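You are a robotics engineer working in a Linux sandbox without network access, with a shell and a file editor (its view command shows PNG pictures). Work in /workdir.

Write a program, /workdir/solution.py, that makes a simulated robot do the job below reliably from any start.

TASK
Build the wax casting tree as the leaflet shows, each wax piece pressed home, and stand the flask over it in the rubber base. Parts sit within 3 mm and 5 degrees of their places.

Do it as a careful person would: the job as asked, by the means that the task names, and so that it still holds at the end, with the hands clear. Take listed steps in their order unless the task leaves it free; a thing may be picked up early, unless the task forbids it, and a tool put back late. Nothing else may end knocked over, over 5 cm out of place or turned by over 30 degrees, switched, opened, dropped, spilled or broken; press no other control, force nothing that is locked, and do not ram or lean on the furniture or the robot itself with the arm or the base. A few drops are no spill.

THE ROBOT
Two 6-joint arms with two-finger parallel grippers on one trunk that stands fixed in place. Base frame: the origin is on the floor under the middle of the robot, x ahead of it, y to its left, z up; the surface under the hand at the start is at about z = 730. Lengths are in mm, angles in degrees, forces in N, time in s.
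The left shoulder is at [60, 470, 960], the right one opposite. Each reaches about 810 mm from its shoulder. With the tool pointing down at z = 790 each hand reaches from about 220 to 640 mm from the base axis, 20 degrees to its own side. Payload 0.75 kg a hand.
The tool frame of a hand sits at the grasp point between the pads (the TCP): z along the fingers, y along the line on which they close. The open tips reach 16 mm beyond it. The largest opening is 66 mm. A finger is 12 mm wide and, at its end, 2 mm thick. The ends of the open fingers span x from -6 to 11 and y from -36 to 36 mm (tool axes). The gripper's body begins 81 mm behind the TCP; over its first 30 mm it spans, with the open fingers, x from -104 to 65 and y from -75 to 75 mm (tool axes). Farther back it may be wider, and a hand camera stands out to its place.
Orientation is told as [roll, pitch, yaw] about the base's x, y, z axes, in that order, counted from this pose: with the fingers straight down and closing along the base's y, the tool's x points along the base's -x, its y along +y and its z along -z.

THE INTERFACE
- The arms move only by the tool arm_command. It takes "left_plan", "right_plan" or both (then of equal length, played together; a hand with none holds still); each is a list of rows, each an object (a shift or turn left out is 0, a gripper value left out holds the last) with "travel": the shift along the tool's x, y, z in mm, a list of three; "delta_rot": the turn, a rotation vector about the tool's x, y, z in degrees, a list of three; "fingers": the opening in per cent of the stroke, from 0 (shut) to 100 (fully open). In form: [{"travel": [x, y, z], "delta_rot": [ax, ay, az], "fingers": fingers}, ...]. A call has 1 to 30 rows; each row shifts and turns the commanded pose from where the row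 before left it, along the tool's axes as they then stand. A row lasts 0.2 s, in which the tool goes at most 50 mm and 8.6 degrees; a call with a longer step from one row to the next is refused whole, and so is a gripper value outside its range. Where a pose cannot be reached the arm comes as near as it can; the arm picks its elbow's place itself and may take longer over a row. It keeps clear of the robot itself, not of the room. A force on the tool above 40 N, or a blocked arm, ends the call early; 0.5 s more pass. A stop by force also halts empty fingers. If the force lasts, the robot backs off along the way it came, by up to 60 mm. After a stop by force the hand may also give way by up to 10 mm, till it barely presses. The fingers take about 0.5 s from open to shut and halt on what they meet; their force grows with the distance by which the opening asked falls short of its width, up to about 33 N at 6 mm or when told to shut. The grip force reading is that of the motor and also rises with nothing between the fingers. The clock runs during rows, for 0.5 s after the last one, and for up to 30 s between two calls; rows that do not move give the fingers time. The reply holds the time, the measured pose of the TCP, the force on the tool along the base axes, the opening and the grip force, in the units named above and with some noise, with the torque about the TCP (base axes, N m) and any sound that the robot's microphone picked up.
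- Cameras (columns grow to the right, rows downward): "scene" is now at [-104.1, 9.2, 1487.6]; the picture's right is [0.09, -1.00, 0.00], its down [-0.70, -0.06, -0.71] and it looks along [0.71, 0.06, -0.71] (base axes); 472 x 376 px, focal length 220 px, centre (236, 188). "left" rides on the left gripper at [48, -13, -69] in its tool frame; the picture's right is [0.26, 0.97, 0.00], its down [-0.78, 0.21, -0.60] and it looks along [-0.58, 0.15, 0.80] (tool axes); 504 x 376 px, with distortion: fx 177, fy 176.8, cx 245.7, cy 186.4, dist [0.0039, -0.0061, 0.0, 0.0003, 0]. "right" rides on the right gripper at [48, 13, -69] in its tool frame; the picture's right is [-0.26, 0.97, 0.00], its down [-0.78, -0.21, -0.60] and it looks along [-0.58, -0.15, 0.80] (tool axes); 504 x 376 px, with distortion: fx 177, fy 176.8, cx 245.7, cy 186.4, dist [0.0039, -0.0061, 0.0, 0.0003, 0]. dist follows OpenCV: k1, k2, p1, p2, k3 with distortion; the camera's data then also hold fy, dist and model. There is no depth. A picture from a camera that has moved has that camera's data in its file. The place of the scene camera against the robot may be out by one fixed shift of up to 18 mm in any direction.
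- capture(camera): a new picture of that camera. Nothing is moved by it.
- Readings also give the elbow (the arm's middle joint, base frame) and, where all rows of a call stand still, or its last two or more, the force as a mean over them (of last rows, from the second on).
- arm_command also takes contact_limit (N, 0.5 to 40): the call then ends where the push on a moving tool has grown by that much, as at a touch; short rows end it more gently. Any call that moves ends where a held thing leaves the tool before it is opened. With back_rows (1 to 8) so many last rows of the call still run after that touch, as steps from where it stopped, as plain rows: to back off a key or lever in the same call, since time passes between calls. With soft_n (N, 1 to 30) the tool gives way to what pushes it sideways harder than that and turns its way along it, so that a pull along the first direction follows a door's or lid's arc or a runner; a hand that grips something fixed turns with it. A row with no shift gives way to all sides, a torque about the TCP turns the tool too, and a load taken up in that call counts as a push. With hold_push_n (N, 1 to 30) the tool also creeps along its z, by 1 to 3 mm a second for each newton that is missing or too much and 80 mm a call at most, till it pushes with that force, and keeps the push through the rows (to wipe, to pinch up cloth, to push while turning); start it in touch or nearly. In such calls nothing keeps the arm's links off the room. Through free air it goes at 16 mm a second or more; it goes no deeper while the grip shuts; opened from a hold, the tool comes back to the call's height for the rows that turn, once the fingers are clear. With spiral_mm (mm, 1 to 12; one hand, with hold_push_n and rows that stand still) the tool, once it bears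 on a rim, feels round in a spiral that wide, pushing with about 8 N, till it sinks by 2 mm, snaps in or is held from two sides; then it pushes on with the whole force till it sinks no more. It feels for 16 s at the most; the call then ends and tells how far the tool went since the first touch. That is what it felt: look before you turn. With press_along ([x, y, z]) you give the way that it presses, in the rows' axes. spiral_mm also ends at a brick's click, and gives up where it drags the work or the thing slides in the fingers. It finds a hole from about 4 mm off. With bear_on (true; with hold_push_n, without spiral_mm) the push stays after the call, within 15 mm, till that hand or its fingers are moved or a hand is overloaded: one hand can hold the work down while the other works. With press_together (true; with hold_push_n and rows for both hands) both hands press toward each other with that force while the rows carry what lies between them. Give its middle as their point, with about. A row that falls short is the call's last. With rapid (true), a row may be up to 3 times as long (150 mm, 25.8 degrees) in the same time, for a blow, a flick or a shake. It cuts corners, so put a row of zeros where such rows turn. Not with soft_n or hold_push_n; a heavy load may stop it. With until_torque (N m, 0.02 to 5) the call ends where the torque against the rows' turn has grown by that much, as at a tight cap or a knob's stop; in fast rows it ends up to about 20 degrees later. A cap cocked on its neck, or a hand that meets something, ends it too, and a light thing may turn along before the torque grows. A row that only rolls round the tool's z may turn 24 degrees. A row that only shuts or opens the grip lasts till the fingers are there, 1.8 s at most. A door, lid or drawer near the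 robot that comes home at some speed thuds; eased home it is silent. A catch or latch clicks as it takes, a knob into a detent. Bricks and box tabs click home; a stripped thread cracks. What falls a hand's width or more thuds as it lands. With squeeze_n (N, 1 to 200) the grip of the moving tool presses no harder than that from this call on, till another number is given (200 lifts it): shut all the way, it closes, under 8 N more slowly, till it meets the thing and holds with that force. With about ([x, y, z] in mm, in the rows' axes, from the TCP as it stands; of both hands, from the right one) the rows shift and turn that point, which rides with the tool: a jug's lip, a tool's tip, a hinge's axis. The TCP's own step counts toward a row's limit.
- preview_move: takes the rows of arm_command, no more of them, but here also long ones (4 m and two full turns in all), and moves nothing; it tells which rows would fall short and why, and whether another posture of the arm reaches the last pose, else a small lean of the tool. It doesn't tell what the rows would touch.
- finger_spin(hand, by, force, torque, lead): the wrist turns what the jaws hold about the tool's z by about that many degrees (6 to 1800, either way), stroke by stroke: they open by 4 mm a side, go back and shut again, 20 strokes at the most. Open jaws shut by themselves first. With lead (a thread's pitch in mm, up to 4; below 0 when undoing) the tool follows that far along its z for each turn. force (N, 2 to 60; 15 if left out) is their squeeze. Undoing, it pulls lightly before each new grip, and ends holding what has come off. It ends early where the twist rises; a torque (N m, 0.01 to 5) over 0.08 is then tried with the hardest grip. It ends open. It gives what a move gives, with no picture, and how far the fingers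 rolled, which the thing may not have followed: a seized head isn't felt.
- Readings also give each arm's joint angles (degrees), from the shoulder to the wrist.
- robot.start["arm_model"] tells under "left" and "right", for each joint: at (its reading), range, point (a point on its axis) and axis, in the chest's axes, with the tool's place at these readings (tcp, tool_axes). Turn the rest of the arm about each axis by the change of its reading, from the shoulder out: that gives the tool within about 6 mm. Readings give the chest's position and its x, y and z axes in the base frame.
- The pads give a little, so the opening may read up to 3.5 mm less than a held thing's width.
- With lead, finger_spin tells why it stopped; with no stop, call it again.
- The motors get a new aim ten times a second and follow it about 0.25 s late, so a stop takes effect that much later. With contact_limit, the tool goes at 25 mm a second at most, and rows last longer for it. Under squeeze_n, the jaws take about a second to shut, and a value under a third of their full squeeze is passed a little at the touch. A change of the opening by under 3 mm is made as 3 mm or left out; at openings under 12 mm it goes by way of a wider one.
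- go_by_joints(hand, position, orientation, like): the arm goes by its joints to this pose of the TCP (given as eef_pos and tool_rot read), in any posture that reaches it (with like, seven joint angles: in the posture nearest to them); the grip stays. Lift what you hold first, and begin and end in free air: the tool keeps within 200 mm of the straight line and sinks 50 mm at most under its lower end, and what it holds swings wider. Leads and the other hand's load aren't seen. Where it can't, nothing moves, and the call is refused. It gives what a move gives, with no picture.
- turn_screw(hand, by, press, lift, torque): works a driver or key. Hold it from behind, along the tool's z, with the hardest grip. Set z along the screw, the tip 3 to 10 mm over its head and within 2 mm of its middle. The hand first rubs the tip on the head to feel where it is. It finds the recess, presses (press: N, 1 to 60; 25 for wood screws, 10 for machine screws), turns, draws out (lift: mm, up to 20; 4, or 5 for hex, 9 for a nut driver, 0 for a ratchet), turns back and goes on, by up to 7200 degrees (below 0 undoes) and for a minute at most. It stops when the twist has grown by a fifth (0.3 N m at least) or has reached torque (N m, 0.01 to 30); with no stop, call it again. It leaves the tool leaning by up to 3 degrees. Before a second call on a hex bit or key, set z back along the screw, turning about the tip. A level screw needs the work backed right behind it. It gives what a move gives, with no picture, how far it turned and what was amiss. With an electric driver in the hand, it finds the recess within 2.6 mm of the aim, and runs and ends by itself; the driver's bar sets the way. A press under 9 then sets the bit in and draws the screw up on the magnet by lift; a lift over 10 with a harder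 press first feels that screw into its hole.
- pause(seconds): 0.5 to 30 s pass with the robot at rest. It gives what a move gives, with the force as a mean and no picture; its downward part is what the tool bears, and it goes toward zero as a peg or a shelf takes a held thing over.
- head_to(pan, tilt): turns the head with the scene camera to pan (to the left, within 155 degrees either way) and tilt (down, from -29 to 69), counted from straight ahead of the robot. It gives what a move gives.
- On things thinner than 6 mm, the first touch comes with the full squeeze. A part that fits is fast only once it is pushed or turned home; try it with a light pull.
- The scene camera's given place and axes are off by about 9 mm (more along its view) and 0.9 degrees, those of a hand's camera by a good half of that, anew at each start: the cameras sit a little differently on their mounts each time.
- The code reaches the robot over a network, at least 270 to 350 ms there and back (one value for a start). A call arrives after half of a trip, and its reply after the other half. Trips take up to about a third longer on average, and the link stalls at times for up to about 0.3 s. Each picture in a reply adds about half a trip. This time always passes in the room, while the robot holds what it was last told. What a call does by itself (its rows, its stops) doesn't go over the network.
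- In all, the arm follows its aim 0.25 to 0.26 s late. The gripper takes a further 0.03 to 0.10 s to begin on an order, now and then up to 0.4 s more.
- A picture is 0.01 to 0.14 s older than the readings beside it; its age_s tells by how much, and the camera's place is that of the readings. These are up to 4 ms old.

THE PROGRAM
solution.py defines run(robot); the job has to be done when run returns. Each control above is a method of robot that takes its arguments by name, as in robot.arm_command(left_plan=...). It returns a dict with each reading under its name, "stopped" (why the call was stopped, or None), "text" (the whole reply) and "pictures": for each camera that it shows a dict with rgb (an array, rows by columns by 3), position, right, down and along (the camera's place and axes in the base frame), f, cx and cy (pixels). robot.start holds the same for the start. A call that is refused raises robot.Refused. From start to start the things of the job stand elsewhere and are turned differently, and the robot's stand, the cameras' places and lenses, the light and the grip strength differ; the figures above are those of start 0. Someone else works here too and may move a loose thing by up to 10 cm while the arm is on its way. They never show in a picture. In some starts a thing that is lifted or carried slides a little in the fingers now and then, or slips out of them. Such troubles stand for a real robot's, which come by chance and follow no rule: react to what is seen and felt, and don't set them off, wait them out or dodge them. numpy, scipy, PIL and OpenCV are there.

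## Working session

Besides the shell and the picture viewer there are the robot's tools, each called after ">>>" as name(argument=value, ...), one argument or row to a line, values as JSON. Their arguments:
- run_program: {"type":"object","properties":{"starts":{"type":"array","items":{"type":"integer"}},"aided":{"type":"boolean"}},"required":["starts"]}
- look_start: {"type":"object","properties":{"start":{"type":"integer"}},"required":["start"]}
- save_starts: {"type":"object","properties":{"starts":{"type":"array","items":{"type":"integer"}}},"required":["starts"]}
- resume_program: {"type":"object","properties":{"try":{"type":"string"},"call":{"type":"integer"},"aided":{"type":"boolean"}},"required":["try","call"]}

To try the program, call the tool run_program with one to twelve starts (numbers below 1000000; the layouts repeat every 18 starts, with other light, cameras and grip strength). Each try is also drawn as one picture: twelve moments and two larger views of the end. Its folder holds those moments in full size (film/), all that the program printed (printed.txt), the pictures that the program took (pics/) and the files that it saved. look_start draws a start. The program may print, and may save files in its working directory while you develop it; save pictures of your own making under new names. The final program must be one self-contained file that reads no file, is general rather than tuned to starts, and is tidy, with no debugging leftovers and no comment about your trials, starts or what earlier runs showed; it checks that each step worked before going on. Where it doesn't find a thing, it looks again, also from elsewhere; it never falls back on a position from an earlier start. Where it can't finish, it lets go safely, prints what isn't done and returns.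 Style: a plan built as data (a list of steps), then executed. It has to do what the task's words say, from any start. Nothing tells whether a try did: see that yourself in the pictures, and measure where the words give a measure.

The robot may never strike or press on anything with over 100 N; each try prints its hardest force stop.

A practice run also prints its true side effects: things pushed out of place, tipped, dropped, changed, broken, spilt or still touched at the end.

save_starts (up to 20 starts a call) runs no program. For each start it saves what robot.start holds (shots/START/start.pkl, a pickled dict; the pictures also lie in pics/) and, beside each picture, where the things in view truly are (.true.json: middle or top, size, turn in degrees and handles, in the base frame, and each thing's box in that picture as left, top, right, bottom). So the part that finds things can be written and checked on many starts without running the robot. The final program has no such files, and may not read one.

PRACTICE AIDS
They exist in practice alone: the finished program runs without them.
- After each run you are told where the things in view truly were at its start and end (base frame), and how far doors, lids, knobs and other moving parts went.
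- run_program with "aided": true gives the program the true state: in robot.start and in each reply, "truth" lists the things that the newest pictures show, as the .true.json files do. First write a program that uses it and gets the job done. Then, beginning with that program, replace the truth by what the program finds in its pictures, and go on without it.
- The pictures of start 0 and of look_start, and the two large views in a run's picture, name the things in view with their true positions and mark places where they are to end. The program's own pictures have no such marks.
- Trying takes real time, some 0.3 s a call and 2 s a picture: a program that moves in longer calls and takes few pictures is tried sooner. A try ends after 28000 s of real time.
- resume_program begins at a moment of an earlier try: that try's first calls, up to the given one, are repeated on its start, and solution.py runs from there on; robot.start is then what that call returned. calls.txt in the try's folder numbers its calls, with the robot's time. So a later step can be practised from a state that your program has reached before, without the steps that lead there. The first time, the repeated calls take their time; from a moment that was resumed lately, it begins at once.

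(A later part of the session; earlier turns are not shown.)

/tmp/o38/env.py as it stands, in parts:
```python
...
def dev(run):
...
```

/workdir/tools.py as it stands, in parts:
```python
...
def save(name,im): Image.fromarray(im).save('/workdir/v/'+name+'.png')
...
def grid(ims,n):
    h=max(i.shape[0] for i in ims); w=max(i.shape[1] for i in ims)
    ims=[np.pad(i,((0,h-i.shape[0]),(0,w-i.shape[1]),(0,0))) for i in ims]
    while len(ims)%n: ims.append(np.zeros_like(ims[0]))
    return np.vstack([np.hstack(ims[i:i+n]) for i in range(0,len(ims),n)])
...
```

```bash
cd /workdir; cat src/e_arm.py | sed -n 130,345p
```

```text
    """Balls (x, y, z, radius) that trace the surface of a finger."""
    balls = []
    for part in shape.parts:
        low, high = part.reshape(2, 4, 3)
        for share in np.linspace(0, 1, 10 if part[:, 2].max() > 0 else 2, endpoint=False):
            corners = low + share * (high - low)
            balls += [[*(a + b) / 2, 0] for a, b in itertools.combinations_with_replacement(corners, 2)]
    return np.unique(np.round(balls, 2), axis=0)


FINGER_BALLS = [finger_balls(shape) for shape in FINGERS]
HOUSING_BALLS = np.array([[x, y, z, 14] for x in (-14, 14) for y in range(-64, 65, 16) for z in (-94, -115)]
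                         + [[x, y, z, 15] for x in (-91, -68, -40) for y in (-10, 10) for z in (-103, -124, -142)]
                         + [[0, 0, z, 36] for z in (-150, -175, -200)], float)


class Arm:
    """One arm with its gripper and camera."""

    def __init__(self, world, name):
        self.world, self.name, self.belief = world, name, world.belief
        start, belief = world.robot.start, world.belief
        self.kinematics = Kinematics(start["arm_model"][name], np.array(start["chest position"]))
        self.joints = Joints(belief, self.kinematics)
        self.tool = Frame(belief, self.joints, np.eye(4), WANDER)
        self.fingers = [Body(belief, "finger", shape, self.tool, np.eye(4)) for shape in FINGERS]
        self.covers = [Body(belief, "finger", shape, self.tool, np.eye(4)) for shape in FINGER_COVERS]
        self.links = [Body(belief, "link", LINK, None, np.eye(4)) for _ in range(2)]
        self.housing = Body(belief, "housing", HOUSING, self.tool, np.eye(4))
        self.parts = self.covers + [self.housing] + self.links
        self.move, self.weight, self.droop = None, 0, np.zeros(6)
        self.read(start)
        self.mount = inverse(self.kinematics.forward(self.q)) @ picture_pose(start["pictures"][name])
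        self.camera = Frame(belief, self.tool, self.mount, spread((3, 3, 8), 0.5))
        self.command = self.q.copy()
        View(start["pictures"][name], self.camera).fit(self.fingers, self.fingers, world.rng)

    @property
    def q(self):
        return self.joints.q

    @property
    def held(self):
        return self.move and self.move.body

    def read(self, reply):
        R = Rotation.from_euler("xyz", reply[self.name + "_tool_rot"], degrees=True).as_matrix() @ TOOL_DOWN
        angles = np.array(reply[self.name + "_joint angles"])[JOINTS]
        self.moved_to(self.kinematics.polish(angles, pose(R, reply[self.name + "_eef_pos"])))
        self.gap = reply[self.name + "_finger_gap"]
        self.force = np.array(reply.get(self.name + "_mean force", reply[self.name + "_force"]))
        _, points, axes = self.joints.chain()
        torques = np.cross(axes, points[4] - points) @ self.force / 1000 + axes @ reply[self.name + "_torque"]
        self.lag = -(torques / STIFFNESS + self.droop) / FRICTION_SHOWN
        for side, plain, cover in zip((-1, 1), self.fingers, self.covers):
            plain.T = cover.T = shift(y=side * self.gap / 2)

    def moved_to(self, q):
        """Takes new joint readings; what was learnt of the local error fades with the distance."""
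        kept, slot, P = np.exp(-np.linalg.norm(q - self.q) / 60), self.tool.slot, self.belief.P
        P[slot, :] *= kept
        P[:, slot] *= kept
        self.tool.loosen(WANDER * np.sqrt(1 - kept ** 2))
        self.tool.T, self.joints.q = twist(kept * untwist(self.tool.T)), q
        _, points, axes = self.joints.chain()
        for link, a, b in zip(self.links, points[[1, 2]], points[[2, 4]]):
            link.T = pose(np.c_[np.cross(axes[1], unit(b - a)), axes[1], unit(b - a)], a)

    def view(self):
        picture = self.world.ask("capture", camera=self.name)["pictures"][self.name]
        self.moved_to(self.kinematics.polish(self.q, picture_pose(picture) @ inverse(self.mount)))
        return View(picture, self.camera)

    def angles_for(self, poses):
        """The joint readings at which the tool truly stands at these poses; NaN where it cannot."""
        q = self.kinematics.solve(poses @ inverse(self.tool.T)) - self.joints.offset(self.q)
        q[~within_limits(q)] = np.nan
        return q

    def exact(self, T):
        q = self.kinematics.solve(T @ inverse(self.tool.T))[0]
        if np.isnan(q).any():
            raise Trouble(f"the {self.name} arm cannot reach")
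        q = self.kinematics.polish(q, T @ inverse(self.tool.T))
        return q - self.joints.offset(q - self.joints.offset(q))

    def balls(self, q, gap, load=()):
        """Points and radii that cover the arm and the balls of its load."""
        T, points, _ = self.kinematics.chain(q + self.joints.offset(q))
        x, y, z = self.camera.T[:3, 3]
        local = np.vstack([FINGER_BALLS[0] - [0, gap / 2, 0, 0], FINGER_BALLS[1] + [0, gap / 2, 0, 0], HOUSING_BALLS,
                           [[self.mount[0, 3] + 6, self.mount[1, 3], self.mount[2, 3] - 7, 15], [x, y, z, 4]],
                           np.reshape(load, (-1, 4))])
        links = np.vstack([np.linspace(points[4], points[2], 8), np.linspace(points[2], points[1], 8)[1:5]])
        return (np.vstack([carry(T @ self.tool.T, local[:, :3]), links]),
                np.r_[local[:, 3], np.full(len(links), 38)])

    def droop_at(self, q):
        """How far ahead each joint has to be aimed to bear the weight of the held thing."""
        if not self.weight:
            return np.zeros(6)
        T, points, axes = self.kinematics.chain(q)
        levers = np.cross(axes, carry(T @ self.held.T, self.held.shape.middle) - points)[:, 2]
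        return self.weight * levers / 1000 / STIFFNESS

    def send(self, commands, gap=None):
        """Plays joint commands, a row for each; tells whether all of them ran."""
        rows, last = [], self.kinematics.forward(self.command + self.droop)
        for command in commands:
            self.droop = self.droop_at(command)
            goal = self.kinematics.forward(command + self.droop)
            step = untwist(inverse(last) @ goal)
            count = int(max(np.linalg.norm(step[:3]) / 49, np.linalg.norm(step[3:]) / DEG / 8.4)) + 1
            for left in range(count, 0, -1):
                step = untwist(inverse(last) @ goal) / left
                step[:3] = step[:3].round(1)
                rows.append({"travel": step[:3].tolist(), "delta_rot": (step[3:] / DEG).tolist()})
                last = last @ twist(step)
        if gap is not None:
            rows[0]["fingers"] = float(np.clip(100 * gap / FULL_GAP, 0, 100))
        self.command = np.array(commands[-1])
        return self.play(rows, last)

    def play(self, rows, goal):
        for first in range(0, len(rows), 30):
            reply = self.world.ask("arm_command", **{self.name + "_plan": rows[first:first + 30]})
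            if reply["stopped"] or "out of reach" in reply["text"]:
                self.command = self.q - self.droop
                return False
        self.command = self.kinematics.polish(self.command + self.droop, goal) - self.droop
        return True

    def follow(self, path, gap=None, relax=True):
        """Moves along a joint path, aiming ahead of each joint by as much as its friction needs."""
        aims, lag = [], np.clip(self.command - self.q, *BAND)
        for before, q in zip([self.q, *path], path):
            lag = np.clip(lag + (q - before) * 20, *BAND)
            aims.append(q + lag)
        lead = int(abs(aims[0][1] - path[0][1] - self.command[1] + self.q[1]) / 0.8)
        aims = list(np.linspace(self.command, aims[0], lead + 2)[1:]) + aims[1:]
        done = self.send(aims + [aims[-1]] + [path[-1] if relax else aims[-1]] * 3, gap)
        self.trim()
        return done

    def trim(self):
        """In free air and without a weight the force readings tell where the joints are really aimed."""
        if not self.weight and (np.abs(self.lag - np.clip(self.lag, *BAND)) < 0.4).all():
            self.command += 0.4 * (self.q + self.lag - self.command)

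    def levers(self, point):
        """The shift of a point of the hand for one degree of each joint."""
        _, points, axes = self.joints.chain()
        return np.cross(axes, point - points).T * DEG

    def per_mm(self, q):
        """The turn of each joint that shifts the tool by one mm along each axis."""
        T, points, axes = self.kinematics.chain(q)
        return np.linalg.inv(np.vstack([np.cross(axes, T[:3, 3] - points).T * DEG, axes.T]))[:, :3]

    def nudge(self, point, error, weights):
        """Shifts the aim so that slip and creep will carry a point of the hand by `error`.

        The aim is not turned, as the robot follows small turns only coarsely.
        """
        T, per_mm = self.joints.world(), self.per_mm(self.q)
        lag, best = (self.lag + self.command - self.q) / 2, np.zeros(3)
        band = np.minimum(BAND[0], lag), np.maximum(BAND[1], lag)
        for size in (3, 1, 0.3, 0.1):
            shifts = best + size * NUDGES
            lags = lag + shifts @ per_mm.T
            moves = lags - np.clip(lags, *band) * np.exp(-2 / CREEP)
            misses = (moves @ self.levers(point).T - error) * weights
            best = shifts[((misses ** 2).sum(1) + 0.01 * (shifts ** 2).sum(1)).argmin()]
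        travel = (best @ T[:3, :3]).round(1)
        goal = self.kinematics.forward(self.command + self.droop) @ shift(*travel)
        if not self.play([{"travel": travel.tolist()}, {}, {}], goal):
            raise Trouble(f"the {self.name} arm was stopped")

    def press(self, goal, point, force, sway=0):
        """Aims at a pose such that a point of the hand bears straight down, wiggling by sway (mm) to free it."""
        goal = self.exact(goal)
        torques = self.levers(point).T @ (-force * EZ) / DEG / 1000
        aim = goal + torques / STIFFNESS + np.clip((goal - self.q) * 5, *BAND)
        wiggle = np.vstack([circle(0.5 * sway, 5), circle(sway, 5)[1:]]) if sway else np.zeros((1, 2))
        aims = [aim + self.per_mm(aim)[:, :2] @ side for side in wiggle]
        self.send([np.minimum(q, STOPS) for q in [(self.command + aim) / 2, *aims, aim, aim]])

    def slacken(self):
        self.send(list(np.linspace(self.command, self.q, 4)[1:]) + [self.q] * 2)

    def grip(self, gap, rest=3):
        self.send([self.command] * rest, gap)

    def glide(self, a, b, speed=30):
        """A joint path from a to b that starts and ends gently; speed is in mm a row."""
        step = untwist(inverse(self.kinematics.forward(a)) @ self.kinematics.forward(b))
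        length = max(np.linalg.norm(step[:3]), 5.5 * np.linalg.norm(step[3:]) / DEG, 4.5 * np.abs(b - a).max())
        share = np.linspace(0, 1, int(1.3 * length / speed) + 3)[1:]
        return list(a + np.outer(share - 0.6 * np.sin(2 * np.pi * share) / (2 * np.pi), b - a))

    def slide(self, goal, step=5, relax=True):
        """Moves the tool along a straight line; step is in mm a row."""
        start = self.tool.world()
        way = untwist(inverse(start) @ goal)
        count = int(max(np.linalg.norm(way[:3]), 2 * np.linalg.norm(way[3:]) / DEG) / step) + 1
        if not self.follow([self.exact(between(start, goal, (i + 1) / count)) for i in range(count)], relax=relax):
            raise Trouble(f"the {self.name} arm was stopped")


def lean(azimuth, tilt, roll=0):
    """The tool pointing down, tilted towards an azimuth with its camera beneath, then rolled."""
    return spin(azimuth) @ spin(-tilt, EY) @ pose(TOOL_DOWN) @ spin(roll)
```

```bash
cd /workdir; export OMP_NUM_THREADS=1 OPENBLAS_NUM_THREADS=1; cat > t125.py <<'E'
from env import *
D=dev('041_start111')
for i in range(414,440):
    n,k,r=D['log'][i]
    if 'right_eef_pos' in r: print(i,n,{a:(len(b),[x['fingers'] for x in b if 'fingers' in x]) for a,b in k.items() if 'plan' in a},r['right_eef_pos'],r['right_tool_rot'],'gap',r['right_finger_gap'],'gf',r['right_grasp_force'],'F',r['right_force'],r['stopped'],r.get('heard'))
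    else: print(i,n,k)
ims=[D['log'][i][2]['pictures']['right']['rgb'] for i in range(410,438) if D['log'][i][0]=='capture' and D['log'][i][1]['camera']=='right']
print(len(ims))
save('a',grid(ims[2:8],3))
E
python3 t125.py; grep -B8 -A6 TROUBLE runs/041_start114/trace.txt | cut -c1-300
```

```text
414 arm_command {'right_plan': (10, [])} [533.2, -226.0, 876.4] [0.1, -19.8, -62.4] gap 28.1 gf 0.1 F [11.6, 8.5, 1.2] None None
415 capture {'camera': 'right'}
416 arm_command {'right_plan': (3, [])} [531.9, -227.2, 876.9] [-0.4, -19.9, -62.3] gap 28.1 gf 0.0 F [-7.8, -4.9, -3.7] None None
417 arm_command {'right_plan': (3, [])} [533.6, -227.9, 879.2] [-0.2, -19.9, -62.4] gap 28.1 gf 0.0 F [-8.7, -4.9, -4.0] None None
418 arm_command {'right_plan': (5, [0.0])} [533.6, -227.7, 881.8] [-0.3, -19.7, -62.5] gap 1.7 gf 32.7 F [-12.0, -8.0, -0.1] None None
419 arm_command {'right_plan': (12, [])} [532.7, -228.1, 901.7] [-1.1, -19.6, -62.4] gap 1.7 gf 32.8 F [-8.8, -5.2, -7.3] None None
420 capture {'camera': 'right'}
421 arm_command {'right_plan': (27, [])} [533.3, -215.6, 970.0] [6.6, -18.8, -61.6] gap 0.0 gf 25.8 F [10.3, 7.5, 3.7] stopped in row 6 (right hand): the held thing left the tool; the commanded pose is now the measured one None
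422 arm_command {'right_plan': (5, [])} [531.9, -216.2, 969.8] [6.2, -18.8, -61.6] gap 0.0 gf 25.5 F [-2.2, -1.6, -1.9] None None
423 arm_command {'right_plan': (19, [])} [453.7, -468.7, 990.0] [0.6, -13.4, -0.4] gap 0.0 gf 25.7 F [1.6, 0.4, 0.6] None None
424 capture {'camera': 'scene'}
425 arm_command {'right_plan': (12, [])} [455.3, -314.5, 940.8] [14.2, -9.9, -7.7] gap 0.0 gf 25.6 F [-5.4, -0.5, -1.5] None None
426 capture {'camera': 'right'}
427 arm_command {'right_plan': (19, [42.42424242424242])} [504.7, -197.3, 947.8] [-1.4, -20.0, 62.6] gap 28.1 gf 0.1 F [-2.4, -1.3, -1.9] None None
428 capture {'camera': 'right'}
429 arm_command {'right_plan': (11, [])} [504.7, -196.6, 897.9] [-1.5, -20.7, 62.7] gap 28.1 gf 0.1 F [1.0, 0.9, 0.2] None None
430 capture {'camera': 'right'}
431 arm_command {'right_plan': (10, [])} [503.7, -198.9, 880.7] [-1.6, -20.7, 62.5] gap 28.1 gf 0.1 F [-6.2, -4.3, -0.5] None None
432 capture {'camera': 'right'}
433 arm_command {'right_plan': (3, [])} [504.4, -197.8, 880.2] [-1.6, -20.7, 62.6] gap 28.1 gf 0.2 F [-12.2, -7.5, 1.5] None None
434 arm_command {'right_plan': (5, [0.0])} [504.9, -197.4, 880.2] [-1.7, -20.7, 62.5] gap 2.9 gf 33.1 F [-10.3, -7.0, 2.7] None None
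435 arm_command {'right_plan': (13, [])} [503.6, -197.3, 903.2] [-1.6, -20.6, 62.7] gap 2.9 gf 32.7 F [1.6, 1.9, -4.0] None None
436 capture {'camera': 'right'}
437 arm_command {'right_plan': (23, [])} [376.6, -77.8, 1052.4] [-3.3, -20.3, 91.4] gap 2.9 gf 32.9 F [1.0, 0.3, -2.2] None None
438 arm_command {'left_plan': (30, [])} [376.6, -77.5, 1052.3] [-3.3, -20.4, 91.4] gap 2.9 gf 32.8 F [0.3, -0.5, -3.3] None None
439 arm_command {'left_plan': (20, [])} [376.6, -77.3, 1052.2] [-3.3, -20.4, 91.4] gap 2.9 gf 32.7 F [-0.2, -0.1, -4.0] None None
9
[456 1015s]   confirm fan sup 0.92/134 moved [ 0.1  0.1 -0.1 -0.3 -0.2 -0.4]
[456 1015s]  released fan at [-0.   0.1 -0.1 -0.3 -0.2 -0.7] sup 0.92/134 base [-0.4  0.6 -0.1  0.1  0.1 29.6]
[456 1015s] STASH
[456 1015s] === step 8 leave the tree square to the board cpu 109
[456 1015s] STASH
[460 1023s]   confirm fan sup 0.94/119 moved [-0.  -0.1 -0.2 -0.   0.1  0.1]
[462 1027s]   confirm fan sup 0.92/107 moved [-0.  -0.1 -0.1 -0.   0.1  0. ]
[464 1031s]  shut: off [ 0.1  0.3 -0.3 -0.2 -0.1  0.3] gap 3.8 F [ 4. -2.  1.]
[466 1036s]   TROUBLE the left arm cannot reach
[476 1066s]   confirm fan sup 0.79/108 moved [-0.3 -0.4 -0.1  0.1  0.  -0.2]
[478 1070s]   confirm fan sup 0.80/131 moved [ 0.1  0.1  0.2  0.2  0.  -0.3]
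[480 1074s]  shut: off [-0.1  0.3  0.6 -0.2 -0.1 -0.5] gap 19.8 F [-7. 11.  0.]
[486 1085s] === step 9 stand the flask in the base cpu 115
[486 1085s] STASH
[486 1085s] PICK right flask at [  38.5 -279.6   -0.2] tilt 48 askew 0 to [0. 0. 8.]    cpu 115
```

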